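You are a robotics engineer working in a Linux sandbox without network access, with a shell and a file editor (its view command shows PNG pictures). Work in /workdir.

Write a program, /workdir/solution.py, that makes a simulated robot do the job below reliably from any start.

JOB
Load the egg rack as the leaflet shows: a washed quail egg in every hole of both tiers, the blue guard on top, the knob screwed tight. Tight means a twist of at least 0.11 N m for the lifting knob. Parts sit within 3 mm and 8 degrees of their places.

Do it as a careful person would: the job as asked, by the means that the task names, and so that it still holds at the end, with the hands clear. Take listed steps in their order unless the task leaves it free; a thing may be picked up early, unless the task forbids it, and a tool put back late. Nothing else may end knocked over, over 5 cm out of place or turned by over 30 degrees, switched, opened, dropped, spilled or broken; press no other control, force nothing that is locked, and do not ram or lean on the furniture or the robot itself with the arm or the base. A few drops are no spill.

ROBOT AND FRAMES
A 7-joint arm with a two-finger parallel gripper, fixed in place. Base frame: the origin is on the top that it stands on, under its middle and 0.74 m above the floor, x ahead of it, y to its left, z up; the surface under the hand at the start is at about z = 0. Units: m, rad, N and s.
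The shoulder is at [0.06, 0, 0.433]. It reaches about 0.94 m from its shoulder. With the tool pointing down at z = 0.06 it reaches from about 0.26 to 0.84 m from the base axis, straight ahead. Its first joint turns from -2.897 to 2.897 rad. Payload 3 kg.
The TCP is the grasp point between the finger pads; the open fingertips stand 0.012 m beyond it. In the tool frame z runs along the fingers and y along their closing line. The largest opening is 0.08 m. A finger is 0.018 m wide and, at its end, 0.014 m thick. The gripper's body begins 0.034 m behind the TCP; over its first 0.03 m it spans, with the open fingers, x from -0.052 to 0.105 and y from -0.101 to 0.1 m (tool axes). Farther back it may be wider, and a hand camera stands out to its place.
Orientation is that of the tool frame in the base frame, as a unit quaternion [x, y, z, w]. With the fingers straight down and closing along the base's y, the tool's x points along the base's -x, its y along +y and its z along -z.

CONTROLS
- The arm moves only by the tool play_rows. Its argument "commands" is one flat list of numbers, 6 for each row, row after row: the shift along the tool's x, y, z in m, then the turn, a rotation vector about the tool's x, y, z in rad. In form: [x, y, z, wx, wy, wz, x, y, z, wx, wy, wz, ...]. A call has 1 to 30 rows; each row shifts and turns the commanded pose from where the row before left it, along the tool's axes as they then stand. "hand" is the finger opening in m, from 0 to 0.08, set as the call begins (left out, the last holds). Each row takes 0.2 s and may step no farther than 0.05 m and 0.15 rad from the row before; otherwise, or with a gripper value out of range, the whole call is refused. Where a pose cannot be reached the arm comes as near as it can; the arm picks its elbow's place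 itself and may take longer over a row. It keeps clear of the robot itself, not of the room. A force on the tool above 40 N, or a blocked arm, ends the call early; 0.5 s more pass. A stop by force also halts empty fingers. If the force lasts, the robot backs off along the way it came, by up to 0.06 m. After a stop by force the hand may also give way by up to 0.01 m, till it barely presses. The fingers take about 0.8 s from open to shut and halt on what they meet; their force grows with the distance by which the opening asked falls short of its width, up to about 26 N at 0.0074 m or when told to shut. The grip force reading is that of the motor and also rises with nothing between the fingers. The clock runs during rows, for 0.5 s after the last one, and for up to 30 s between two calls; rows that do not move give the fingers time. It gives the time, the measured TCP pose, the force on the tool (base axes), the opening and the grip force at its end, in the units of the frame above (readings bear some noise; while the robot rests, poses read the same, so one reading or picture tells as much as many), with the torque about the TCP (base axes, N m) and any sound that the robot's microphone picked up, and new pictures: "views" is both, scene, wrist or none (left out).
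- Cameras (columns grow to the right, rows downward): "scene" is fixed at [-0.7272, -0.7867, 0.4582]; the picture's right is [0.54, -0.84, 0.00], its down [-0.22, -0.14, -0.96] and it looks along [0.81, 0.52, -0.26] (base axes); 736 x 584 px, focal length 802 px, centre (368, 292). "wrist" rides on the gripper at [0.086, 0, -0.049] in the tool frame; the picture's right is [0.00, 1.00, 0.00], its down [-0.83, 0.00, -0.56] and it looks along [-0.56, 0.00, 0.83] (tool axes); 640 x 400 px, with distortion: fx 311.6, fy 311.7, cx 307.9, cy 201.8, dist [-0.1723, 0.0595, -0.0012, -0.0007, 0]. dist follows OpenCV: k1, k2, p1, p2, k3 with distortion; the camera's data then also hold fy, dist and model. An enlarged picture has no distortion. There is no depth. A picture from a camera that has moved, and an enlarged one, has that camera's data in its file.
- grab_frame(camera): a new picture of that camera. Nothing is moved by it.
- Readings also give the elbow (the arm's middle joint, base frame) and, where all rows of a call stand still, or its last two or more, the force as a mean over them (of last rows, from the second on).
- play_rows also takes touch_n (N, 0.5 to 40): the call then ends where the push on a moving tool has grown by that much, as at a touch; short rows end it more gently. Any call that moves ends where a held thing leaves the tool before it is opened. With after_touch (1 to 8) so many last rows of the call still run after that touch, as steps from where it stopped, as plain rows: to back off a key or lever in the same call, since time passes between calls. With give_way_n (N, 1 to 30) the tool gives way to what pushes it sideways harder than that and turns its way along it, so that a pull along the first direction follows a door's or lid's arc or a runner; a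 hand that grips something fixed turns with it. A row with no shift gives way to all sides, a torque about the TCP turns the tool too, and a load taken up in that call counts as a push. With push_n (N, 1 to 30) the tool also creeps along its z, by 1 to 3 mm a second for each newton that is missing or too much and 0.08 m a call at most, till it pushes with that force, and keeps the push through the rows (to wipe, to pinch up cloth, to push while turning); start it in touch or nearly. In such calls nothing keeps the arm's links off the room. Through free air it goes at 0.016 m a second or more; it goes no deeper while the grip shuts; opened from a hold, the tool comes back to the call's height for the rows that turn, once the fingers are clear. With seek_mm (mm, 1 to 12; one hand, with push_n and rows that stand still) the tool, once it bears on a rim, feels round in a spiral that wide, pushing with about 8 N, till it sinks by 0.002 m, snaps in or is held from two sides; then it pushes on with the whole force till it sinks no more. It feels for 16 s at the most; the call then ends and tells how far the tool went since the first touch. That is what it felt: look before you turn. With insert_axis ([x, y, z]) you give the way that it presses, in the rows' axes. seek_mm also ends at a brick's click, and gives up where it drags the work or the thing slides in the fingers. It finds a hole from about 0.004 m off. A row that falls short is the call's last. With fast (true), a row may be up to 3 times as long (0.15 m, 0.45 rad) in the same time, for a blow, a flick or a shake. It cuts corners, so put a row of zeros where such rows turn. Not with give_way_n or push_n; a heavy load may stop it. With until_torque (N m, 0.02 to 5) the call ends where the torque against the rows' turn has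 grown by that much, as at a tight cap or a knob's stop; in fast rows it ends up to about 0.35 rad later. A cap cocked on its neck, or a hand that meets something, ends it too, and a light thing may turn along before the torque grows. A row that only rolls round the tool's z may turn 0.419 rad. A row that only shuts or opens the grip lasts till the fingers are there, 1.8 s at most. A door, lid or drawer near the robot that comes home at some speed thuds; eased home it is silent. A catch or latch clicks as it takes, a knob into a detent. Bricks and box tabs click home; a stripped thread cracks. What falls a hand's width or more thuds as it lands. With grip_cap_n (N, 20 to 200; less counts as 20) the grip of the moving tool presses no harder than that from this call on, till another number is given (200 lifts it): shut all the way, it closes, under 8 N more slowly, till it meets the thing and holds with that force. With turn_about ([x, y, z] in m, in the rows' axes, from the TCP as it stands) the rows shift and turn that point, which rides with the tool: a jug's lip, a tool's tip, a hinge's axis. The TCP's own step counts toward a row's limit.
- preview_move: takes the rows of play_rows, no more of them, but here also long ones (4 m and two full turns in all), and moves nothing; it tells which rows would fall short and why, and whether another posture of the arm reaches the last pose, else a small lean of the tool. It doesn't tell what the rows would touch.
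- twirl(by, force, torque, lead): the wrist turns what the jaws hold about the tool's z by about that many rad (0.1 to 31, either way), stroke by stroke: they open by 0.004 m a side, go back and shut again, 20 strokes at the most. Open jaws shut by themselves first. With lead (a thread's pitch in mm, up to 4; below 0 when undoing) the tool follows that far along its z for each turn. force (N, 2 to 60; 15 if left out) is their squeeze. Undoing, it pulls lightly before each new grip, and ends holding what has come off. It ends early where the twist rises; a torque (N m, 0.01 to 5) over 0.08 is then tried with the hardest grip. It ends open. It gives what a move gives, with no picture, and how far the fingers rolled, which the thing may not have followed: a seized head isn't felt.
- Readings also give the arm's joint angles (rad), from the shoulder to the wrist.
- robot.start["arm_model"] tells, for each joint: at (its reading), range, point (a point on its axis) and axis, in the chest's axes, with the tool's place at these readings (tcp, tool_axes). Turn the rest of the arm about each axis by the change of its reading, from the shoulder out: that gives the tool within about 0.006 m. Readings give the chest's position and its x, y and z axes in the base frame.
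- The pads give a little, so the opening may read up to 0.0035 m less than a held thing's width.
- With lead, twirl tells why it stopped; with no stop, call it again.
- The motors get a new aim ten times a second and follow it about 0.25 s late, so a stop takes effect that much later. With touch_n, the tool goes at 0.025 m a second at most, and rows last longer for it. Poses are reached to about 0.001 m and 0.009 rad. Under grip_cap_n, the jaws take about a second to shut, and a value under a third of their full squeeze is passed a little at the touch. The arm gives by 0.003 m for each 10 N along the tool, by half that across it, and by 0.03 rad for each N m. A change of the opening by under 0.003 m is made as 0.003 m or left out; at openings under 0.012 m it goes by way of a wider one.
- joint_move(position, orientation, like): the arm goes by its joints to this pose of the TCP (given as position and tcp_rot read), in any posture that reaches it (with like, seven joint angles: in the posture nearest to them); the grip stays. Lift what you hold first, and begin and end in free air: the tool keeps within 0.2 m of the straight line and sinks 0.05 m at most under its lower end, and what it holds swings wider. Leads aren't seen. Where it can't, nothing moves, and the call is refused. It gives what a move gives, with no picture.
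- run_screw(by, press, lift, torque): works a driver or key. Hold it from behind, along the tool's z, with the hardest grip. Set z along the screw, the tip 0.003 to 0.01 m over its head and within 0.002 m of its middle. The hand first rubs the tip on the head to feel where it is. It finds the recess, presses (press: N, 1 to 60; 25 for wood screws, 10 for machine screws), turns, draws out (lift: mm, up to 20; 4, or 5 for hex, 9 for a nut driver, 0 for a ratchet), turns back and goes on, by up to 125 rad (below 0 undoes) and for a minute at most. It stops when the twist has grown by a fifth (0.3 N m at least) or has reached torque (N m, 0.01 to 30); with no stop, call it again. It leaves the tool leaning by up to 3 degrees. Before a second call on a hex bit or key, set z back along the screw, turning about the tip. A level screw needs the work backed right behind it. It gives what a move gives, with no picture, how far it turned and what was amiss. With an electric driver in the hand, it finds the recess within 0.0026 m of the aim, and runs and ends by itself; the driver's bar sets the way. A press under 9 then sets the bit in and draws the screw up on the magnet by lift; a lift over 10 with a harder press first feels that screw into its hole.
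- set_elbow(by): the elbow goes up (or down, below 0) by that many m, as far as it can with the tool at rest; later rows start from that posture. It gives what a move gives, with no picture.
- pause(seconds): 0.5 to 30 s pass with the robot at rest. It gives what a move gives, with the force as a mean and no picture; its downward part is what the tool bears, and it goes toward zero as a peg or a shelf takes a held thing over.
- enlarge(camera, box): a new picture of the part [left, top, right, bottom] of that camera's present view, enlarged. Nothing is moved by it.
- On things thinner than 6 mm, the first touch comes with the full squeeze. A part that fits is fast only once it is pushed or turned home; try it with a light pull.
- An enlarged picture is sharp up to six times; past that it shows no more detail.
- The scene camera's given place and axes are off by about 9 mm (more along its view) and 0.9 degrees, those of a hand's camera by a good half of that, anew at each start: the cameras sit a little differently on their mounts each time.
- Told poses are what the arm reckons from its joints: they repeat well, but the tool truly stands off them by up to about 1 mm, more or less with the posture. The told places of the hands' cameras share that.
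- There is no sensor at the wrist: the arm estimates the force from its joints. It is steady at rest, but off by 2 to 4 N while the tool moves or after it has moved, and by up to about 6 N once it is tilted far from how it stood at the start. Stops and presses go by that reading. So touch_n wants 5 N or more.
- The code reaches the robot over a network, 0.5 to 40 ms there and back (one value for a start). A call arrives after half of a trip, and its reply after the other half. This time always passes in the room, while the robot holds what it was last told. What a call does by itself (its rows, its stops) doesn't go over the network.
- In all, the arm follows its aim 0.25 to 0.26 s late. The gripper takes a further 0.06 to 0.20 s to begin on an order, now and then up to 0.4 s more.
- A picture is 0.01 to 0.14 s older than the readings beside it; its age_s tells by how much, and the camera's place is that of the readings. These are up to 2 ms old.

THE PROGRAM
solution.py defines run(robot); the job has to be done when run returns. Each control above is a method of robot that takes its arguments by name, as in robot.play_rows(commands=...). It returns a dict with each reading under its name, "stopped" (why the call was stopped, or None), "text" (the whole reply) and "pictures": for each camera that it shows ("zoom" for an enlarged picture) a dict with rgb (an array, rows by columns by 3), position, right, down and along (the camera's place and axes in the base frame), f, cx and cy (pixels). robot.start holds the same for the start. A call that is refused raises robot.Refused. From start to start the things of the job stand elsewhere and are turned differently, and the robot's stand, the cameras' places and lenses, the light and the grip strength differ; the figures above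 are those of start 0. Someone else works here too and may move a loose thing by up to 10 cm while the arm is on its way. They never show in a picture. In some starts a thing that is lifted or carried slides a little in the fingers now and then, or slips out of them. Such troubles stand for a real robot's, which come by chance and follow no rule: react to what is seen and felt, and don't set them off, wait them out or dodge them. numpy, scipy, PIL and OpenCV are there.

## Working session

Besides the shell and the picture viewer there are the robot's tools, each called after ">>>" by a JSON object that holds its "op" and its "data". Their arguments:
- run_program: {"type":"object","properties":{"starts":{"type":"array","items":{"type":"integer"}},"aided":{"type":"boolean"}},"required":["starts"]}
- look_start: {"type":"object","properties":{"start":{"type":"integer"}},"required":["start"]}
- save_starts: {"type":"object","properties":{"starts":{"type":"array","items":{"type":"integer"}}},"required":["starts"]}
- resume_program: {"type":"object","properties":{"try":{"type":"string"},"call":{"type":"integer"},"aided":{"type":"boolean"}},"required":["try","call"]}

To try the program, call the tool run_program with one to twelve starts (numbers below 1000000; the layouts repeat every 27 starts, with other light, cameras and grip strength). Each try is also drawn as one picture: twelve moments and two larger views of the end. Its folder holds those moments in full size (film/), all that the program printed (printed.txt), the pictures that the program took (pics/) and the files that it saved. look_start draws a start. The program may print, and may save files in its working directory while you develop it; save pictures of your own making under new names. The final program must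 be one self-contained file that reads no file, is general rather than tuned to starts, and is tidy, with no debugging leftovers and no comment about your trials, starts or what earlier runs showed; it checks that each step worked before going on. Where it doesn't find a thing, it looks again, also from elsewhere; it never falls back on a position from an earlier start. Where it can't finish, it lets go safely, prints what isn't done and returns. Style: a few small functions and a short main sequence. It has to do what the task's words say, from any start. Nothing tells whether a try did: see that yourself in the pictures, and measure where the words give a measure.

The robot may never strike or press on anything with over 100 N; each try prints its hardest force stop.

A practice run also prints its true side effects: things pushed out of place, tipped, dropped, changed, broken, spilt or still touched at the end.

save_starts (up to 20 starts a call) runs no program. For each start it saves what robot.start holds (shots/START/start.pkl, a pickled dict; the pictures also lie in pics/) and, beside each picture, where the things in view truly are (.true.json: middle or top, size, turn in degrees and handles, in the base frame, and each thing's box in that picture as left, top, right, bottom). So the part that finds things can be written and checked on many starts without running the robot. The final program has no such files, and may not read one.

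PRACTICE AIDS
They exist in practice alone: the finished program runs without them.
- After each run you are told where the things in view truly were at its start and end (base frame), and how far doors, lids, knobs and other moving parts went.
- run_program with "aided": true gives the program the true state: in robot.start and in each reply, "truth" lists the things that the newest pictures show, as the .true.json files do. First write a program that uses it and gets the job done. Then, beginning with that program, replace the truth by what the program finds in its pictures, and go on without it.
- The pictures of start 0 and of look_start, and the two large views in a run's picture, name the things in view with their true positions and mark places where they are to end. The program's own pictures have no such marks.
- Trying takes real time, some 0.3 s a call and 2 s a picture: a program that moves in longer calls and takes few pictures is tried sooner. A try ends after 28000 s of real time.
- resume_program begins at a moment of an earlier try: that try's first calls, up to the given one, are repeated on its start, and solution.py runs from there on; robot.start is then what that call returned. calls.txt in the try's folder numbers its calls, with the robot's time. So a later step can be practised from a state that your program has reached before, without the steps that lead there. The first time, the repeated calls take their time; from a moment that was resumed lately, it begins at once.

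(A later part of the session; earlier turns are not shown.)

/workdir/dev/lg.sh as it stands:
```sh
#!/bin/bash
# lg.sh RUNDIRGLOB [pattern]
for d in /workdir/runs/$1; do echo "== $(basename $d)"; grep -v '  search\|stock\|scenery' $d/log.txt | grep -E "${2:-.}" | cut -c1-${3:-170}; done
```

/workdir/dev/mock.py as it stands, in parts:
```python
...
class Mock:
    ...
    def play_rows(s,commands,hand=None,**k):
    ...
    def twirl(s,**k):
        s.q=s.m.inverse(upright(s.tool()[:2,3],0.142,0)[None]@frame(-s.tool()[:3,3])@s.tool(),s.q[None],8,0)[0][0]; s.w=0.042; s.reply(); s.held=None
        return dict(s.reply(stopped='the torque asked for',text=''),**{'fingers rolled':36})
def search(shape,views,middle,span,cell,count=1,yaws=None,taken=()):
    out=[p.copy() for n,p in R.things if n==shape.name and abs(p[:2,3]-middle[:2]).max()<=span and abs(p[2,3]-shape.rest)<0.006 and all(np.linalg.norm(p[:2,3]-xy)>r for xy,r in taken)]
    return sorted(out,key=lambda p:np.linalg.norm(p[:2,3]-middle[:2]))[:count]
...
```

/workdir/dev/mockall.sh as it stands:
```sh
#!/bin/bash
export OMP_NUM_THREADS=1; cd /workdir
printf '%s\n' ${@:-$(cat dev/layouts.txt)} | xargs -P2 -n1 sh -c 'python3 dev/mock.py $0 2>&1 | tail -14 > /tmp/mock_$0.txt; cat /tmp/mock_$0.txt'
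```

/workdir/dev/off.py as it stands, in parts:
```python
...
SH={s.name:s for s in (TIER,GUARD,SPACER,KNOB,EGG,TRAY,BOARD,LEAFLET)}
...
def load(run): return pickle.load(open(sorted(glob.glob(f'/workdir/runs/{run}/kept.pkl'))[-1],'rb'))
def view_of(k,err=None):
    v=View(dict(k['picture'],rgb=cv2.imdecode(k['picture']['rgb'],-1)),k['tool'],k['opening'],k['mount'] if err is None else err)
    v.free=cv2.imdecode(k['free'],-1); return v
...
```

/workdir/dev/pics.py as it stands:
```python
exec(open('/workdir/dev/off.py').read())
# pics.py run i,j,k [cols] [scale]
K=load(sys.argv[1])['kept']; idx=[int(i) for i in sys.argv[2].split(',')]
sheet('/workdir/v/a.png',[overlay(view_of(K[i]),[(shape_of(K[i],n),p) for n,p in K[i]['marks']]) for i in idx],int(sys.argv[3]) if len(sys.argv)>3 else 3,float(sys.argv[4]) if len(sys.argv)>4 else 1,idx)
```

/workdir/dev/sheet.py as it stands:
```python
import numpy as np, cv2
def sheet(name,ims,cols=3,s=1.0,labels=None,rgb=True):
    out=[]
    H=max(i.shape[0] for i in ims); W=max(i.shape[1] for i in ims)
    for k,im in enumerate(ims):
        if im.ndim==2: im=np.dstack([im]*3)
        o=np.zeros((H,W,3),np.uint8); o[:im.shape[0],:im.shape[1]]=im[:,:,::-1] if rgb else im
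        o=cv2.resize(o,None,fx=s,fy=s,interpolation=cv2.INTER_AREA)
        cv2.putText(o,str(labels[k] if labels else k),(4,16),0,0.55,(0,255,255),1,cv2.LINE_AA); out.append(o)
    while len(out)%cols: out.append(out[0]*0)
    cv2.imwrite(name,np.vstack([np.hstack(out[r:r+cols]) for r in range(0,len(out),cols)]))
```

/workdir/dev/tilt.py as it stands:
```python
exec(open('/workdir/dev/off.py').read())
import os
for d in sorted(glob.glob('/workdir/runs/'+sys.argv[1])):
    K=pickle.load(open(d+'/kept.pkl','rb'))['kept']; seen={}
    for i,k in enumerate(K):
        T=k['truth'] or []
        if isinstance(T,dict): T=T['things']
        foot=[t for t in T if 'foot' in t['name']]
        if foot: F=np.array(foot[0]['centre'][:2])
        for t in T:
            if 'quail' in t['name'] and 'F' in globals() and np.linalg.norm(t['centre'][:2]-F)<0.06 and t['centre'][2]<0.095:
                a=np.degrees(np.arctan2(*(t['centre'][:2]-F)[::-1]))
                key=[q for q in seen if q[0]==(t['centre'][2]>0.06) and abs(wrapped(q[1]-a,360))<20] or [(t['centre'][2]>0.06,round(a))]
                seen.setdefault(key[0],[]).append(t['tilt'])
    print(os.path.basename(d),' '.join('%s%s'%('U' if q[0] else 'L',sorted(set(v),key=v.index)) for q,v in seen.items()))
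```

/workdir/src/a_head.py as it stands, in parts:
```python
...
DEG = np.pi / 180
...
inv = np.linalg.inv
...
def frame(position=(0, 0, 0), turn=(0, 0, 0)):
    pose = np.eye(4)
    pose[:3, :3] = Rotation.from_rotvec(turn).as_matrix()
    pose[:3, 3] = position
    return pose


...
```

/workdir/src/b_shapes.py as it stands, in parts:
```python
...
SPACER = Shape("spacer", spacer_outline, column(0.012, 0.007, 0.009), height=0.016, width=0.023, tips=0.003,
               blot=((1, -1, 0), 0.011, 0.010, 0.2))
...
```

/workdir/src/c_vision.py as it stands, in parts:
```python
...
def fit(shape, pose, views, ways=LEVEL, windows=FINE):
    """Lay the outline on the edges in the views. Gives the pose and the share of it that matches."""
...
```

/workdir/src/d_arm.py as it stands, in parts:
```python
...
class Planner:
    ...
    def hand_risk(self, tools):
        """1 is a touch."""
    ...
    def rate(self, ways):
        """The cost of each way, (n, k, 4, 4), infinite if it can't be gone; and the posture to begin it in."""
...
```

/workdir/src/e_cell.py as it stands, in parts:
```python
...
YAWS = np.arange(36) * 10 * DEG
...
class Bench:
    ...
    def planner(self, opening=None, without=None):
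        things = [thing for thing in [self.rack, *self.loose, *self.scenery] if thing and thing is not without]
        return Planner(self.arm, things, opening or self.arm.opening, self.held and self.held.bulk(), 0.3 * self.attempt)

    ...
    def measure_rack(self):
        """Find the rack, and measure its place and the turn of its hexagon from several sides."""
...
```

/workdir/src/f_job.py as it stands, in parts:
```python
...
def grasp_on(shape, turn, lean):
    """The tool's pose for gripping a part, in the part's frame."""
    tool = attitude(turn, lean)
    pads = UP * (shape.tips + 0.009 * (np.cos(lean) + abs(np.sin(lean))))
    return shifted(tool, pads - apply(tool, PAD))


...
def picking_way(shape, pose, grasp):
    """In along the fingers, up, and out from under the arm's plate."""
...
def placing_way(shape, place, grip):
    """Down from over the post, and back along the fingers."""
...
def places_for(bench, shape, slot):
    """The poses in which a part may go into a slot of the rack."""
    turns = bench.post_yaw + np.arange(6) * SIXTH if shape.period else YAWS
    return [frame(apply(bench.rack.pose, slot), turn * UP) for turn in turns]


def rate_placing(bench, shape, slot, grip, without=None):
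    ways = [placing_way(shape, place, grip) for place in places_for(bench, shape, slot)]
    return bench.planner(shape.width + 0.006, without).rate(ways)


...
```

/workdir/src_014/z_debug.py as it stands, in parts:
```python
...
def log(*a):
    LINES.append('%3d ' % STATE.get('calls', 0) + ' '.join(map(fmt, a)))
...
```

```bash
cd /workdir && dev/lg.sh '015*' 'TROUBLE|NOTE.*(left|leav|thud|sound|fell|slip)|room|post|twirl|REFUSED|none' 220 | grep -v 'NOTE twirl' | cut -c1-200; python3 dev/tilt.py '015*'
```

```text
== 015_start0
 64 post (338.9 -101.3 0.0 y-5.6 t0.0) 0.71 pic 15,16,17
 64 room [338.86 -101.34] [378.86 -101.34] 0.18 20.00 [-0.30 0.11 -0.01 2.75 -0.12 0.64 -0.10]
 74 NOTE play_rows ['stopped in row 3: the held thing left the tool [381.00 -100.30 115.40]
 89 post (348.2 -101.6 0.0 y-6.3 t0.0) 0.60 pic 20,21,22
301 TROUBLE the fingers missed the spacer
339 TROUBLE the spacer does not go down
417 TROUBLE the egg stands askew
431 REFUSED joint_move it found no way there; nothing moved
432 REFUSED joint_move it found no way there; nothing moved
620 post (348.4 -101.7 0.0 y-10.2 t0.0) 0.78 pic 100,101,102
620 TROUBLE the rack is not where it was
661 TROUBLE the knob does not go down
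674   twirl (347.8 -101.5 151.3 y9.8 t1.1) 15.53 None
675   twirl (348.3 -101.5 149.4 y9.6 t1.0) 31.24 None
676   twirl (348.5 -101.4 148.8 y79.1 t1.7) 36.69 the twist at the wrist rose to the torque asked for
== 015_start10
 65 post (384.7 129.9 0.0 y20.1 t0.0) 0.58 pic 15,16,17
261 grasp spacer none
261 TROUBLE there is no clear way to take the spacer
263 grasp spacer none
263 TROUBLE there is no clear way to take the spacer
265 grasp spacer none
265 TROUBLE there is no clear way to take the spacer
267 grasp spacer none
267 TROUBLE there is no clear way to take the spacer
269 grasp spacer none
269 TROUBLE there is no clear way to take the spacer
    part, grasp, posture = choose_grasp(bench, parts, slot, leans)
== 015_start11
 71 post (339.7 -141.1 0.0 y26.9 t0.0) 0.63 pic 15,16,17
534   twirl (337.4 -142.0 149.2 y-1.1 t0.7) 16.06 None
535   twirl (334.7 -140.5 146.1 y-2.2 t0.9) 31.77 None
536   twirl (333.9 -138.8 145.1 y90.2 t1.1) 37.05 the twist at the wrist rose to the torque asked for
== 015_start3
 66 post (461.9 278.3 0.0 y-27.9 t0.0) 0.66 pic 15,16,17
179 TROUBLE the egg stands askew
578   twirl (462.0 278.0 150.4 y69.8 t1.1) 18.15 None
579   twirl (461.8 277.9 148.0 y68.9 t0.8) 33.86 None
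580   twirl (461.9 277.9 147.2 y-132.6 t1.1) 37.07 the twist at the wrist rose to the torque asked for
== 015_start4
 66 post (348.1 -80.3 0.0 y-23.1 t0.0) 0.62 pic 15,16,17
 66 room [348.05 -80.28] [373.76 -110.92] 0.17 20.00 [-0.30 0.11 0.01 2.73 0.06 0.64 0.06]
 89 post (373.2 -110.9 0.0 y-25.0 t0.0) 0.59 pic 20,21,22
558   twirl (370.1 -109.7 150.1 y18.1 t0.6) 21.12 None
559   twirl (369.3 -109.2 148.1 y6.7 t0.4) 37.00 None
560   twirl (369.5 -109.1 147.7 y164.5 t0.3) 37.30 the twist at the wrist rose to the torque asked for
== 015_start9
 73 post (375.5 -63.5 0.0 y-15.6 t0.0) 0.67 pic 15,16,17
546   twirl (376.4 -63.5 152.0 y19.7 t0.6) 16.06 None
547   twirl (366.2 -65.6 149.0 y18.3 t0.3) 31.77 None
548   twirl (363.7 -64.4 147.9 y79.7 t0.3) 37.23 the twist at the wrist rose to the torque asked for
015_start0 L[0, 1] L[2] L[6] L[2, 1] L[2, 1] L[3, 4] U[6, 1, 0] U[1, 2] U[1] U[0, 1] U[0, 2] U[0, 1]
015_start10 L[1] L[3] L[2] L[3] L[2] L[0]
015_start11 L[0, 1] L[1, 2] L[2, 1] L[2, 3] L[3, 4] L[1] U[1, 2] U[4, 5] U[3, 4, 5] U[0, 1] U[3] U[3, 2]
015_start3 L[1, 0] L[1] L[6, 1, 3] L[1, 2] L[1] L[1, 2, 3] U[0, 1] U[5, 6] U[5, 6] U[0] U[3, 4] U[2]
015_start4 L[1, 2] L[2, 3] L[1] L[1, 2, 4] L[1, 3] L[1, 0] U[0, 1] U[0, 2] U[1, 3] U[6, 7] U[1, 2] U[3]
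015_start9 L[1, 0] L[1] L[1] L[0] L[2, 1] L[1, 2] U[1, 2, 4] U[1, 2] U[1, 2] U[1] U[0, 1] U[1] L[4] L[0] L[4] L[1] U[2]
```

```bash
cd /workdir && python3 - <<'E'
import glob,re,numpy as np
S=[];H=[]
for f in sorted(glob.glob('runs/015*/log.txt')):
    for l in open(f):
        v=[np.array(list(map(float,x.split()))) for x in re.findall(r'\[([-\d. ]+)\]',l)]
        if 'settle' in l: S.append(np.r_[v[0],v[1]])
        if ' held ' in l and (np.linalg.norm(v[0])>1.5 or np.linalg.norm(v[1])>2 or float(l.split('match ')[1].split()[0])<0.55): print(f[5:16],l.strip())
S=np.array(S); print(len(S),np.linalg.norm(S[:,:2],axis=1).mean(),np.linalg.norm(S[:,3:5],axis=1).mean()); print(S[:14])
E
```

```text
015_start0/ 74 NOTE play_rows ['stopped in row 3: the held thing left the tool [381.00 -100.30 115.40]
015_start0/ 139 held egg shift [0.94 -1.63 -0.39] turn [-0.00 -0.00 0.00] match 0.88 width 25.30 pic 29
015_start0/ 627 held guard shift [0.17 -0.46 -2.83] turn [0.07 -0.58 -0.08] match 0.95 width 20.00 pic 105
015_start10 81 held tier shift [0.04 0.68 -7.39] turn [0.01 -1.46 -0.44] match 0.95 width 20.20 pic 20
015_start11 474 held egg shift [-0.41 0.24 0.06] turn [0.00 -0.00 -0.00] match 0.47 width 25.20 pic 76
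250 0.6344295607049752 0.5771771106349965
[[ 0.28 -0.54 -0.47  0.28 -0.24  0.13]
 [ 0.28 -0.24  0.13 -0.52  0.36 -0.27]
 [-0.95  0.18  0.35  0.75 -0.62  0.45]
 [ 0.75 -0.62  0.45 -0.65  0.08 -0.25]
 [ 0.97 -0.42  0.31 -0.13  0.08  0.21]
 [-0.38  0.3  -0.15 -0.68  0.1  -0.15]
 [-0.68  0.1  -0.15  0.92 -0.3  -0.25]
 [ 0.4  -0.44 -0.28  0.4  -0.34  0.02]
 [ 0.4  -0.34  0.02 -0.3   0.56  0.82]
 [ 0.72  0.11  1.05 -0.38 -0.39 -0.25]
 [-0.38 -0.39 -0.25  0.62 -0.09 -0.15]
 [ 0.81  0.27 -0.53 -0.49 -0.43  0.17]
 [-0.49 -0.43  0.17 -0.49 -0.43  0.07]
 [ 0.61  0.18 -0.3  -0.39 -0.72 -0.3 ]]
```

```bash
cd /workdir && awk '($1>=64 && $1<=76) || ($1>=290 && $1<=345) || ($1>=606 && $1<=672)' runs/015_start0/log.txt | grep -v -e settle -e stock -e '  search' | cut -c1-170; cat > dev/eggs.py <<'E'
exec(open('/workdir/dev/off.py').read())
import os,re
R=[]
for d in sorted(glob.glob('/workdir/runs/'+sys.argv[1])):
    K=pickle.load(open(d+'/kept.pkl','rb'))['kept']; L=open(d+'/log.txt').read().split('\n')
    for j,l in enumerate(L):
        if ' placed egg' not in l or 'speckles' not in L[j+1]: continue
        i=int(l.split('pic ')[1].split(',')[0]); k=K[i]
        if not k['truth']: continue
        t=min([t for t in k['truth'] if 'quail' in t['name']],key=lambda t:np.linalg.norm(np.array(t['centre'])-k['marks'][0][1][:3,3]-[0,0,.017]))
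        m=float(L[j+1].split(' t')[1].strip(')')); sc=float(L[j+1].split()[2]); R.append((t['tilt'],m,sc))
        if max(t['tilt'],m)>=4 or sc<0.6: print(os.path.basename(d),i,R[-1])
R=np.array(R); print(len(R),(R[:,1]-R[:,0]).mean(),(R[:,1]-R[:,0]).std())
E
python3 dev/eggs.py '015*'
```

```text
 64 post (338.9 -101.3 0.0 y-5.6 t0.0) 0.71 pic 15,16,17
 64 room [338.86 -101.34] [378.86 -101.34] 0.18 20.00 [-0.30 0.11 -0.01 2.75 -0.12 0.64 -0.10]
 67 POSTURE [-0.30 0.02 -0.01 2.75 -0.11 0.72 -0.11] [-0.02 0.02 -0.29 2.76 -0.11 0.71 -0.12]
 70 sight rack (338.8 -101.3 0.0 y-5.6 t0.0) match 0.75 moved 0.05 pic 18
 72   gripped 10.00 [0.90 -4.30 2.40]
 74 NOTE play_rows ['stopped in row 3: the held thing left the tool [381.00 -100.30 115.40]
291 POSTURE [-0.94 -0.01 0.06 2.85 1.15 0.57 0.27] [-0.57 -0.01 -0.31 2.85 1.16 0.56 0.27]
295 sight spacer (187.5 -359.1 10.0 y0.0 t0.0) match 0.87 moved 0.44 pic 51
298   at grasp [-0.40 0.03 0.05] [1.40 0.90 -0.70]
299   gripped 0.00 [2.20 0.70 -1.00]
301 TROUBLE the fingers missed the spacer
315 grasp spacer 1.19 0.70 (109.5 -310.7 10.0 y0.0 t0.0) yaw 320.00 lean 45.00 [-0.81 0.65 -0.32 2.28 -0.14 0.97 -0.32]
319 sight spacer (108.9 -310.2 10.0 y0.0 t0.0) match 1.00 moved 0.76 pic 56
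322   at grasp [0.26 -1.00 -0.25] [0.40 -2.20 1.70]
323   gripped 22.00 [1.20 -2.10 3.00]
324 place 0.57 [-0.10 0.26 -0.05 2.53 -0.38 1.10 -0.19]
329 sight rack (347.9 -102.0 0.0 y-9.0 t0.0) match 0.78 moved 0.80 pic 57
331 held spacer shift [0.22 0.08 0.07] turn [0.00 0.25 -0.00] match 0.95 width 22.00 pic 58
336 NOTE play_rows ["stopped in row 14: touch [351.00 -101.50 114.00]
336   lowered [0.57 -0.40 39.46] [1.10 0.70 0.30] True
339 TROUBLE the spacer does not go down
341 place 0.66 [-0.06 0.24 -0.06 2.58 -0.49 1.05 -0.23]
608 sight rack (352.4 -91.5 0.0 y-9.3 t0.0) match 0.60 moved 11.29 pic 98
620 post (348.4 -101.7 0.0 y-10.2 t0.0) 0.78 pic 100,101,102
620 TROUBLE the rack is not where it was
622 place 1.36 [-0.34 -0.02 -0.00 3.00 -0.01 0.16 0.90]
625 sight rack (348.6 -101.8 0.0 y-10.3 t0.0) match 0.76 moved 0.23 pic 104
627 held guard shift [0.17 -0.46 -2.83] turn [0.07 -0.58 -0.08] match 0.95 width 20.00 pic 105
632   lowered [-0.01 0.25 0.17] [-0.20 -5.30 2.30] False
637 placed guard [0.12 -0.02 0.00] 0.94 pic 106
637 grasp knob 0.83 0.51 (154.3 -411.9 10.0 y0.0 t0.0) yaw 320.00 lean 0.00 [-1.34 0.40 -0.00 2.60 -0.00 0.14 -0.65]
641 sight knob (149.8 -416.6 10.0 y0.0 t0.0) match 0.87 moved 6.59 pic 107
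644   at grasp [-0.06 -0.91 0.40] [-1.00 -0.40 0.90]
645   gripped 33.00 [-0.10 -0.80 1.00]
646 place 0.57 [-1.62 -0.70 1.66 2.89 1.36 0.71 1.92]
651 sight rack (348.2 -101.7 0.0 y-10.0 t0.0) match 0.84 moved 0.38 pic 108
653 held knob shift [-0.95 0.00 0.03] turn [0.00 0.08 -0.00] match 0.87 width 33.00 pic 109
658 NOTE play_rows ["stopped in row 5: touch [348.80 -101.10 159.10]
658   lowered [0.14 0.54 10.73] [-0.50 -1.90 -0.60] True
661 TROUBLE the knob does not go down
663 place 0.50 [-1.62 -0.70 1.66 2.89 1.36 0.71 1.92]
666 sight rack (348.3 -101.8 0.0 y-10.1 t0.0) match 0.89 moved 0.13 pic 112
668 held knob shift [-0.48 0.00 -0.06] turn [-0.00 -0.77 -0.00] match 0.91 width 33.00 pic 113
015_start0 38 (6, 3.5, 0.88)
015_start0 71 (6, 8.2, 0.95)
015_start10 37 (3, 4.6, 0.92)
015_start11 61 (4, 3.4, 0.76)
015_start3 29 (1, 1.6, 0.51)
015_start3 33 (6, 7.6, 0.92)
015_start3 66 (5, 4.5, 0.74)
015_start3 70 (5, 4.9, 0.96)
015_start3 82 (2, 4.0, 0.49)
015_start4 70 (1, 0.5, 0.57)
015_start4 74 (6, 4.7, 0.84)
68 0.5397058823529414 0.9357506747309967
```

```bash
cd /workdir && sed -n '72,76p' runs/015_start0/calls.txt | cut -c1-300; grep -E 'scenery|stock [tgsk]' runs/015_start10/log.txt | tail -9; python3 dev/pics.py 015_start10 12,13 2 1.1
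```

```text
72 109.6 s play_rows
73 111.9 s play_rows
74 112.6 s play_rows
75 113.8 s play_rows
76 115.1 s play_rows
 17 scenery leaflet (525.7 83.7 0.0 y5.1 t0.0) 0.62 pic 0,1,2,3,4
 44 scenery tray (287.7 -157.9 0.0 y-3.7 t0.0) 0.95 pic 0,1,2,3,4
 44 scenery egg board (264.0 349.8 0.0 y0.2 t0.0) 0.80 pic 0,1,2,3,4
 44 scenery leaflet (525.3 81.0 0.0 y4.7 t0.0) 0.64 pic 0,1,2,3,4
 53 stock guard (363.7 -83.9 10.0 y25.0 t0.0) pic 11,12,13
 53 stock tier (217.7 -233.9 10.0 y25.0 t0.0) pic 11,12,13
 53 stock tier (227.7 -73.9 10.0 y25.0 t0.0) pic 11,12,13
 53 stock spacer (407.5 -218.1 10.0 y0.0 t0.0) pic 11,12,13
 53 stock knob (346.3 -179.3 10.0 y0.0 t0.0) pic 11,12,13
```

View /workdir/v/a.png

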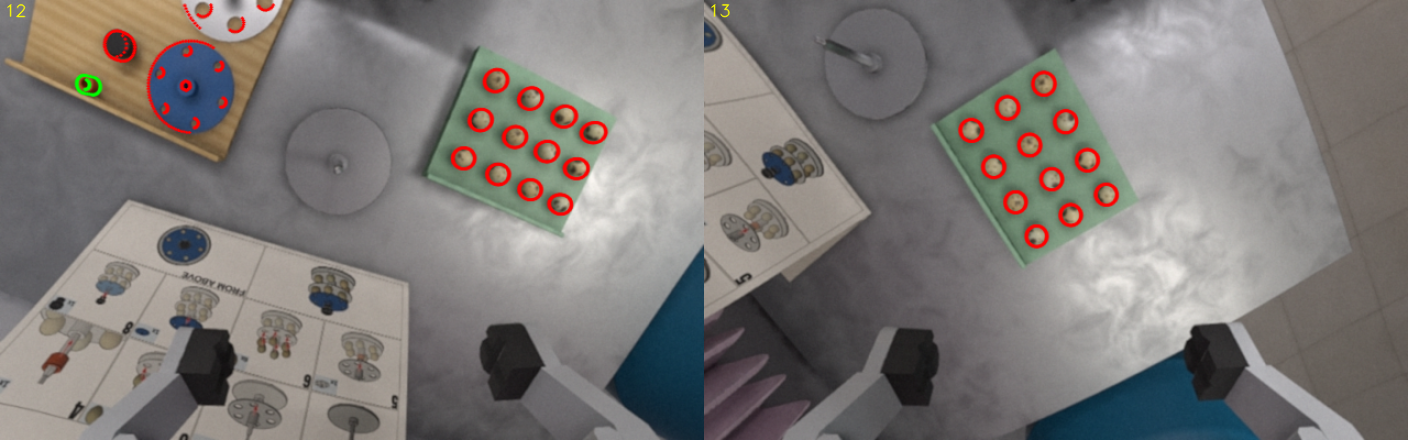

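```bash
cd /workdir && cat > dev/mock_extra.py <<'E'
_cg=choose_grasp
def choose_grasp(bench,parts,slot,leans):
    shape=parts[0].shape
    if shape is SPACER:
        part=parts[0]
        for lean in np.array([-20,0,15,30,45,55,65])*DEG:
            grasps=[grasp_on(shape,t,lean) for t in YAWS]
            pl=rate_placing(bench,shape,slot,inv(grasps[0]))[0]
            ways=np.array([picking_way(shape,part.pose,part.pose@g) for g in grasps]); P=bench.planner(shape.opening,without=part)
            c=P.rate(ways)[0]; hr=P.hand_risk(ways.reshape(-1,4,4)).reshape(len(ways),-1).max(1)
            ways=np.array([placing_way(shape, place, inv(grasps[0])) for place in places_for(bench, shape, slot)]); hp=bench.planner(shape.width+.006).hand_risk(ways.reshape(-1,4,4)).reshape(len(ways),-1)
            print(round(lean/DEG),'place %.2f'%pl.min(),hp[hp.max(1).argmin()],'pick %.2f'%c.min(),c.argmin()*10,np.isfinite(c).sum(),'hand %.2f'%hr.min(),hr.argmin()*10)
        sys.exit()
    return _cg(bench,parts,slot,leans)
E
python3 dev/mock.py 015_start10; python3 dev/mock.py 014_start7; rm dev/mock_extra.py
```

```text
-20 place 0.79 [0.   0.05 0.31 0.11 0.02] pick inf 0 0 hand 1.64 0
0 place 1.60 [0.   0.05 0.61 0.11 0.03] pick inf 0 0 hand 1.50 0
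15 place 0.88 [0.   0.05 0.42 0.11 0.03] pick inf 0 0 hand 1.47 180
30 place inf [0.   0.11 6.02 0.46 0.04] pick inf 0 0 hand 2.36 180
45 place 0.70 [0.   0.11 0.32 0.16 0.12] pick inf 0 0 hand 2.98 260
55 place 0.32 [0.   0.11 0.11 0.11 0.02] pick inf 0 0 hand 13.35 30
65 place 0.34 [0.   0.11 0.11 0.11 0.01] pick inf 0 0 hand 887.64 160
-20 place 0.82 [0.   0.05 0.31 0.11 0.02] pick 0.22 170 22 hand 0.00 180
0 place 2.00 [0.   0.05 0.61 0.11 0.03] pick 0.13 350 22 hand 0.00 170
15 place 0.94 [0.   0.05 0.42 0.11 0.03] pick 0.07 0 22 hand 0.00 0
30 place inf [0.   0.11 6.02 0.46 0.04] pick 0.51 330 18 hand 0.19 0
45 place 0.70 [0.   0.11 0.32 0.31 0.31] pick inf 0 0 hand 1.37 260
55 place 0.31 [0.   0.11 0.11 0.11 0.03] pick inf 0 0 hand 13.35 50
65 place 0.34 [0.   0.11 0.11 0.11 0.01] pick inf 0 0 hand 887.64 160
```

```bash
cd /workdir && cat dev/layouts.txt | tr '\n' ' '; python3 - <<'E'
import json,glob,numpy as np,os
for s in sorted(int(os.path.basename(d)) for d in glob.glob('shots/*')):
    T={}
    for f in glob.glob(f'shots/{s}/**/*.true.json',recursive=True):
        j=json.load(open(f)); j=j['things'] if isinstance(j,dict) else j
        for t in j: T.setdefault(t['name'],[]).append(t.get('centre') or t.get('middle'))
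    f=T.get('egg rack foot'); 
    r=lambda p:int(np.hypot(p[0]-.06,p[1])*1000)
    print(s,f and (f[0][:2],r(f[0])),'knob',[r(p) for p in T.get('lifting knob',[])][:1],'sp',[r(p) for p in T.get('orange spacer',[])][:1],'tiers',sorted({r(p) for p in T.get('egg tier',[])}),'eggs',[f(r(p) for p in T.get('washed quail egg',[[0,0]])) for f in (min,max)])
E
```

```text
011_start0 011_start1 011_start2 011_start5 011_start6 011_start7 009_start3 009_start20 0 ([0.339, -0.101], 296) knob [] sp [381] tiers [198, 287] eggs [327, 515]
1 ([0.35, 0.132], 318) knob [] sp [372] tiers [169, 269] eggs [312, 499]
2 ([0.329, 0.126], 297) knob [] sp [386] tiers [189, 274] eggs [312, 499]
3 ([0.463, 0.278], 489) knob [] sp [771] tiers [627, 779] eggs [239, 412]
4 ([0.348, -0.081], 299) knob [] sp [349] tiers [197, 287] eggs [327, 515]
5 ([0.338, -0.142], 312) knob [] sp [411] tiers [230, 319] eggs [286, 473]
6 ([0.382, 0.089], 334) knob [] sp [369] tiers [213, 318] eggs [270, 457]
7 ([0.347, 0.12], 311) knob [] sp [449] tiers [206, 297] eggs [312, 499]
8 ([0.327, -0.157], 309) knob [] sp [417] tiers [225, 319] eggs [288, 476]
9 ([0.376, -0.063], 322) knob [] sp [351] tiers [212, 257] eggs [374, 560]
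10 ([0.385, 0.13], 350) knob [] sp [407] tiers [183, 281] eggs [312, 499]
11 ([0.339, -0.141], 312) knob [] sp [357] tiers [213, 305] eggs [286, 473]
12 ([0.275, 0.331], 394) knob [] sp [298] tiers [195, 215] eggs [496, 678]
13 ([0.518, 0.083], 465) knob [] sp [361] tiers [188, 259] eggs [556, 739]
14 ([0.37, 0.111], 329) knob [] sp [336] tiers [182, 287] eggs [312, 499]
15 ([0.316, -0.14], 291) knob [] sp [487] tiers [216, 321] eggs [286, 473]
16 ([0.299, -0.135], 274) knob [] sp [399] tiers [225, 346] eggs [298, 486]
17 ([0.371, 0.075], 319) knob [] sp [406] tiers [222, 336] eggs [270, 457]
18 ([0.391, 0.221], 397) knob [] sp [300] tiers [197, 222] eggs [408, 593]
19 ([0.332, 0.316], 416) knob [] sp [294] tiers [191, 239] eggs [496, 678]
20 ([0.312, 0.129], 283) knob [] sp [373] tiers [185, 299] eggs [312, 499]
21 ([0.327, 0.331], 425) knob [] sp [353] tiers [198, 233] eggs [508, 690]
22 ([0.351, 0.077], 301) knob [] sp [450] tiers [227, 337] eggs [270, 457]
23 ([0.457, -0.075], 404) knob [] sp [737] tiers [566, 718] eggs [173, 332]
24 ([0.302, 0.219], 326) knob [] sp [344] tiers [188, 234] eggs [402, 587]
25 ([0.36, 0.131], 327) knob [] sp [410] tiers [183, 283] eggs [313, 500]
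26 ([0.389, 0.128], 353) knob [] sp [356] tiers [201, 293] eggs [312, 499]
27 ([0.339, -0.101], 296) knob [] sp [381] tiers [198, 287] eggs [327, 515]
28 ([0.35, 0.132], 318) knob [] sp [372] tiers [169, 269] eggs [312, 499]
54 ([0.339, -0.101], 296) knob [] sp [381] tiers [198, 287] eggs [327, 515]
```

```bash
cd /workdir && cat > dev/mock_extra.py <<'E'
def make_room(bench): bench.measure_rack()
E
dev/mockall.sh 014_start0 011_start2 015_start4 009_start20; rm dev/mock_extra.py
```

```text
014_start0 calls 506 25s t0.9/45 e1.8/10 e1.3/20 e1.7/20 e1.2/10 e1.0/20 e1.5/10 s1.4/45 t0.8/45 e2.1/10 e1.7/20 e2.1/20 e1.6/10 e1.6/20 e1.6/10 g1.2/0 k1.2/0
011_start2 calls 515 26s t0.9/45 e1.8/10 e1.6/20 e1.3/20 e1.0/20 e1.0/10 e1.6/10 s2.7/45 t0.5/45 e2.1/0 e2.2/20 e2.0/20 e1.5/20 e1.6/10 e2.1/10 g1.4/0 k1.2/0
015_start4 calls 512 27s t1.0/45 e1.8/10 e1.3/20 e1.8/20 e1.2/10 e1.0/20 e1.5/10 s1.2/45 t0.8/45 e2.1/10 e1.8/20 e2.3/20 e1.5/10 e1.6/20 e1.6/10 g1.2/0 k0.9/0
009_start20 calls 533 27s t0.9/45 e2.2/10 e1.9/10 e1.4/20 e1.1/20 e1.0/20 e1.6/10 s1.7/45 t0.5/45 e2.0/0 e2.3/20 e1.9/20 e1.6/20 e1.2/10 e1.8/10 g1.7/0 k1.6/40 k1.5/40
```

```bash
cd /workdir && awk '$1>=536' runs/015_start9/log.txt | cut -c1-200; tail -16 runs/015_start9/calls.txt | head -8; cat > solution.py <<'E'
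import numpy as np
def run(robot):
    def foot():
        T=robot.grab_frame(camera='scene')['truth']
        return [(t['centre'],t['yaw']) for t in T if 'foot' in t['name'] or 'knob' in t['name']]
    print(robot.start['position'],foot())
    for k in range(4):
        r=robot.twirl(by=31,torque=0.16,lead=1.0,force=4)
        print(r['position'],r['fingers rolled'],r['strokes'],r['stopped'],r['time'],foot())
        if r['stopped']: break
E
```

```text
540   search rack 0.78 (375.6 -63.0 0.0 y-15.6 t0.0)
540 sight rack (375.2 -63.1 0.0 y-15.6 t0.0) match 0.78 moved 0.92 pic 83
542 held knob shift [-0.75 -0.63 -0.13] turn [-0.00 -0.23 -0.00] match 0.95 width 32.70 pic 84
545 NOTE play_rows ["stopped in row 4: touch [375.30 -63.50 154.20]
545   lowered [-0.29 -0.69 5.36] [1.00 0.00 -0.10] True
546 NOTE twirl ['fingers rolled: 16.057', 'strokes: 6'] [376.40 -63.50 152.00]
546   twirl (376.4 -63.5 152.0 y19.7 t0.6) 16.06 None
547 NOTE twirl ['fingers rolled: 15.708', 'strokes: 6'] [366.20 -65.60 149.00]
547   twirl (366.2 -65.6 149.0 y18.3 t0.3) 31.77 None
548 NOTE twirl ['fingers rolled: 5.463', 'strokes: 4', 'stopped: the twist at the wrist rose to the torque asked for'] [363.70 -64.40 147.90]
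548   twirl (363.7 -64.4 147.9 y79.7 t0.3) 37.23 the twist at the wrist rose to the torque asked for
553 placed knob [-2.83 -1.29 0.00] 0.56 pic 85
541 631.3 s pause
542 631.3 s enlarge
543 632.1 s play_rows
544 633.0 s play_rows
545 634.6 s play_rows
546 697.4 s twirl
547 760.2 s twirl
548 797.1 s twirl
```

>>> {"op": "resume_program", "data": {"try": "015_start9", "call": 545, "aided": true}}

```text
start 9: the program ran to its end; ended at 802 s after 7 calls; force stops 0; side effects: none; picture: runs/016_start9/film.png
truly, at the start (base frame, m): egg rack foot middle [0.376, -0.063, 0.067], turned -135.0 degrees; egg tier middle [0.213, -0.148, 0.027], turned -138.0 degrees; washed quail egg middle [0.527, 0.225, 0.03], turned -136.0 degrees; washed quail egg middle [0.49, 0.189, 0.03], turned -46.0 degrees; washed quail egg middle [0.453, 0.153, 0.03], turned 44.0 degrees; washed quail egg middle [0.416, 0.117, 0.03], turned 134.0 degrees; washed quail egg middle [0.564, 0.188, 0.03], turned -136.0 degrees; washed quail egg middle [0.526, 0.152, 0.03], turned -46.0 degrees; egg tier middle [0.094, -0.255, 0.027], turned -138.0 degrees; washed quail egg middle [0.489, 0.116, 0.03], turned 44.0 degrees; washed quail egg middle [0.452, 0.08, 0.03], turned 134.0 degrees; washed quail egg middle [0.6, 0.151, 0.03], turned -136.0 degrees; washed quail egg middle [0.563, 0.115, 0.03], turned -46.0 degrees; washed quail egg middle [0.526, 0.079, 0.03], turned 44.0 degrees; washed quail egg middle [0.488, 0.042, 0.03], turned 134.0 degrees; orange spacer middle [0.233, -0.306, 0.018], turned -82.0 degrees
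truly, at the end (base frame, m): egg rack foot middle [0.357, -0.066, 0.067], turned 172.0 degrees; egg tier middle [0.356, -0.066, 0.089], turned 170.0 degrees; washed quail egg middle [0.311, -0.058, 0.085], turned 49.0 degrees; washed quail egg middle [0.311, -0.06, 0.036], turned -15.0 degrees; washed quail egg middle [0.341, -0.022, 0.084], turned 33.0 degrees; washed quail egg middle [0.329, -0.102, 0.035], turned -132.0 degrees; egg tier middle [0.357, -0.066, 0.041], turned -127.0 degrees; washed quail egg middle [0.402, -0.074, 0.085], turned -121.0 degrees; washed quail egg middle [0.386, -0.03, 0.084], turned 75.0 degrees; washed quail egg middle [0.327, -0.101, 0.084], turned 75.0 degrees; blue egg guard middle [0.357, -0.066, 0.114], turned 171.0 degrees; lifting knob middle [0.357, -0.066, 0.137], turned 18.0 degrees; tier board middle [0.197, -0.25, 0.016], turned -138.0 degrees; green egg board middle [0.511, 0.13, 0.016], turned -136.0 degrees; egg rack leaflet middle [0.67, -0.188, 0.133], turned -131.0 degrees
[0.3752, -0.0636, 0.1542] [([0.375, -0.063, 0.067], -135.0)]
[0.375, -0.0641, 0.1529] 16.057 6 None 695.4 [([0.374, -0.063, 0.067], -137.0)]
[0.3676, -0.0649, 0.1536] 15.708 6 None 756.6 [([0.367, -0.065, 0.067], -165.0)]
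[0.3577, -0.0677, 0.1519] 5.62 6 the twist at the wrist rose to the torque asked for 802.5 [([0.357, -0.066, 0.067], 172.0)]
```

```bash
cd /workdir && cat > solution.py <<'E'
import numpy as np
def run(robot):
    def look():
        robot.play_rows(commands=[0,0,-0.02,0,0,0]*4)
        T=robot.grab_frame(camera='wrist')['truth']+robot.grab_frame(camera='scene')['truth']
        robot.play_rows(commands=[0,0,0.02,0,0,0]*4)
        d={t['name'][-4:]:t['yaw'] for t in T if 'foot' in t['name'] or 'knob' in t['name']}
        return d,len(d)>1 and (d['knob']-d['foot'])%360,[t for t in T if 'knob' in t['name']][:1] if len(d)>1 and q==0.05 else ''
    for q in (0.05,0.09,0.12,0.16,0.2,0.25,0.3,0.4,0.6):
        r=robot.twirl(by=9 if q==0.05 else 2.5,torque=q,lead=1.0)
        print(q,r['fingers rolled'],r['strokes'],r['stopped'],r.get('sound'),[l for l in r['text'].split('\n') if 'sound' in l or 'heard' in l],look())
E
```

```text
(no output)
```

>>> {"op": "resume_program", "data": {"try": "015_start9", "call": 547, "aided": true}}

```text
start 9: the program ran to its end; ended at 971 s after 45 calls; force stops 0; side effects: none; picture: runs/017_start9/film.png
truly, at the start (base frame, m): egg rack foot middle [0.376, -0.063, 0.067], turned -135.0 degrees; egg tier middle [0.213, -0.148, 0.027], turned -138.0 degrees; washed quail egg middle [0.527, 0.225, 0.03], turned -136.0 degrees; washed quail egg middle [0.49, 0.189, 0.03], turned -46.0 degrees; washed quail egg middle [0.453, 0.153, 0.03], turned 44.0 degrees; washed quail egg middle [0.416, 0.117, 0.03], turned 134.0 degrees; washed quail egg middle [0.564, 0.188, 0.03], turned -136.0 degrees; washed quail egg middle [0.526, 0.152, 0.03], turned -46.0 degrees; egg tier middle [0.094, -0.255,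 0.027], turned -138.0 degrees; washed quail egg middle [0.489, 0.116, 0.03], turned 44.0 degrees; washed quail egg middle [0.452, 0.08, 0.03], turned 134.0 degrees; washed quail egg middle [0.6, 0.151, 0.03], turned -136.0 degrees; washed quail egg middle [0.563, 0.115, 0.03], turned -46.0 degrees; washed quail egg middle [0.526, 0.079, 0.03], turned 44.0 degrees; washed quail egg middle [0.488, 0.042, 0.03], turned 134.0 degrees; orange spacer middle [0.233, -0.306, 0.018], turned -82.0 degrees
truly, at the end (base frame, m): egg rack foot middle [0.353, -0.059, 0.067], turned -54.0 degrees; egg tier middle [0.353, -0.059, 0.089], turned -57.0 degrees; washed quail egg middle [0.379, -0.097, 0.085], turned -177.0 degrees; washed quail egg middle [0.307, -0.064, 0.035], turned 179.0 degrees; washed quail egg middle [0.333, -0.1, 0.084], turned 163.0 degrees; egg tier middle [0.353, -0.059, 0.041], turned 6.0 degrees; washed quail egg middle [0.335, -0.101, 0.035], turned -45.0 degrees; washed quail egg middle [0.328, -0.02, 0.085], turned 15.0 degrees; washed quail egg middle [0.374, -0.018, 0.084], turned 24.0 degrees; washed quail egg middle [0.308, -0.062, 0.084], turned -153.0 degrees; washed quail egg middle [0.399, -0.056, 0.084], turned -154.0 degrees; blue egg guard middle [0.353, -0.059, 0.114], turned -56.0 degrees; lifting knob middle [0.353, -0.059, 0.137], turned 121.0 degrees; green egg board middle [0.511, 0.13, 0.016], turned -136.0 degrees; tier board middle [0.197, -0.25, 0.016], turned -138.0 degrees; egg rack leaflet middle [0.67, -0.188, 0.133], turned -131.0 degrees
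0.05 5.533 8 the twist at the wrist rose to the torque asked for None [] ({'foot': 179.0, 'knob': 45.0}, 226.0, [{'name': 'lifting knob', 'centre': [0.361, -0.063, 0.137], 'size': [0.034, 0.034, 0.03], 'yaw': 45.0, 'tilt': 0, 'foot_top_z': [0.122, 0.152]}])
0.09 0.035 2 the twist at the wrist rose to the torque asked for None [] ({'foot': 169.0, 'knob': 26.0}, 217.0, '')
0.12 0.349 2 the twist at the wrist rose to the torque asked for None [] ({'foot': 157.0, 'knob': 5.0}, 208.0, '')
0.16 0.017 2 the twist at the wrist rose to the torque asked for None [] ({'foot': 156.0, 'knob': -2.0}, 202.0, '')
0.2 0.576 3 the twist at the wrist rose to the torque asked for None [] ({'foot': 142.0, 'knob': -32.0}, 186.0, '')
0.25 0.017 2 the twist at the wrist rose to the torque asked for None [] ({'foot': 142.0, 'knob': -40.0}, 178.0, '')
0.3 0.0 2 the twist at the wrist rose to the torque asked for None [] ({'foot': 142.0, 'knob': -41.0}, 177.0, '')
0.4 2.496 3 None None [] ({'foot': 54.0, 'knob': -130.0}, 176.0, '')
0.6 2.496 2 None None [] ({'foot': -54.0, 'knob': 121.0}, 175.0, '')
```

```bash
cd /workdir && cat > dev/stock.py <<'E'
exec(open('/workdir/dev/off.py').read())
import os,re
for d in sorted(glob.glob('/workdir/runs/01[45]*')):
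    K=pickle.load(open(d+'/kept.pkl','rb'))['kept']; L=open(d+'/log.txt').read().split('\n'); o=''
    P=lambda l:np.array([float(x) for x in re.search(r'\((\S+) (\S+) (\S+)',l).groups()])/1e3
    for n in('spacer','knob','egg'):
        st=[l for l in L if 'stock '+n in l][:12 if n=='egg' else 1]; si=[P(l) for l in L if 'sight '+n in l]
        if not si: continue
        E=[]
        for l in st:
            ref=min(si,key=lambda p:np.linalg.norm(p-P(l)))
            if np.linalg.norm(ref-P(l))>0.015: continue
            views=[view_of(K[int(i)]) for i in l.split('pic ')[1].split(',')]
            p,m=fit(SH[n],frame(P(l)),views,windows=(0.007,0.005,0.004,0.003))
            E.append((np.linalg.norm(P(l)-ref)*1e3,np.linalg.norm(p[:3,3]-ref)*1e3,m))
        o+=' %s %s'%(n,np.array(E).max(0).round(1))
    print(os.path.basename(d),o)
E
python3 dev/stock.py
```

```text
014_start0  spacer [2.2 1.1 1. ] egg [1.6 1.4 0.9]
014_start1  spacer [1.6 1.  0.9] knob [6.3 0.5 0.9] egg [2.3 3.2 0.8]
014_start6  spacer [1.8 1.2 1. ] knob [2.  1.4 0.8] egg [2.7 1.1 0.9]
014_start7  spacer [0.8 1.5 0.9] knob [2.6 1.4 0.9] egg [2.4 4.  0.9]
015_start0  spacer [0.4 1.  1. ] knob [6.5 6.8 0.6] egg [3.4 1.8 0.9]
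015_start10  egg [2.3 1.4 0.9]
015_start11  spacer [2.3 0.9 1. ] knob [6.8 1.5 0.9] egg [2.8 1.9 0.8]
015_start3  spacer [1.  1.1 0.9] knob [5.  1.5 0.9] egg [3.5 3.9 0.9]
015_start4  spacer [2.3 1.1 0.9] knob [0.5 1.5 0.9] egg [2.3 3.4 0.9]
015_start9  spacer [0.6 0.5 1. ] knob [5.1 0.2 0.9] egg [2.8 2.3 0.9]
```

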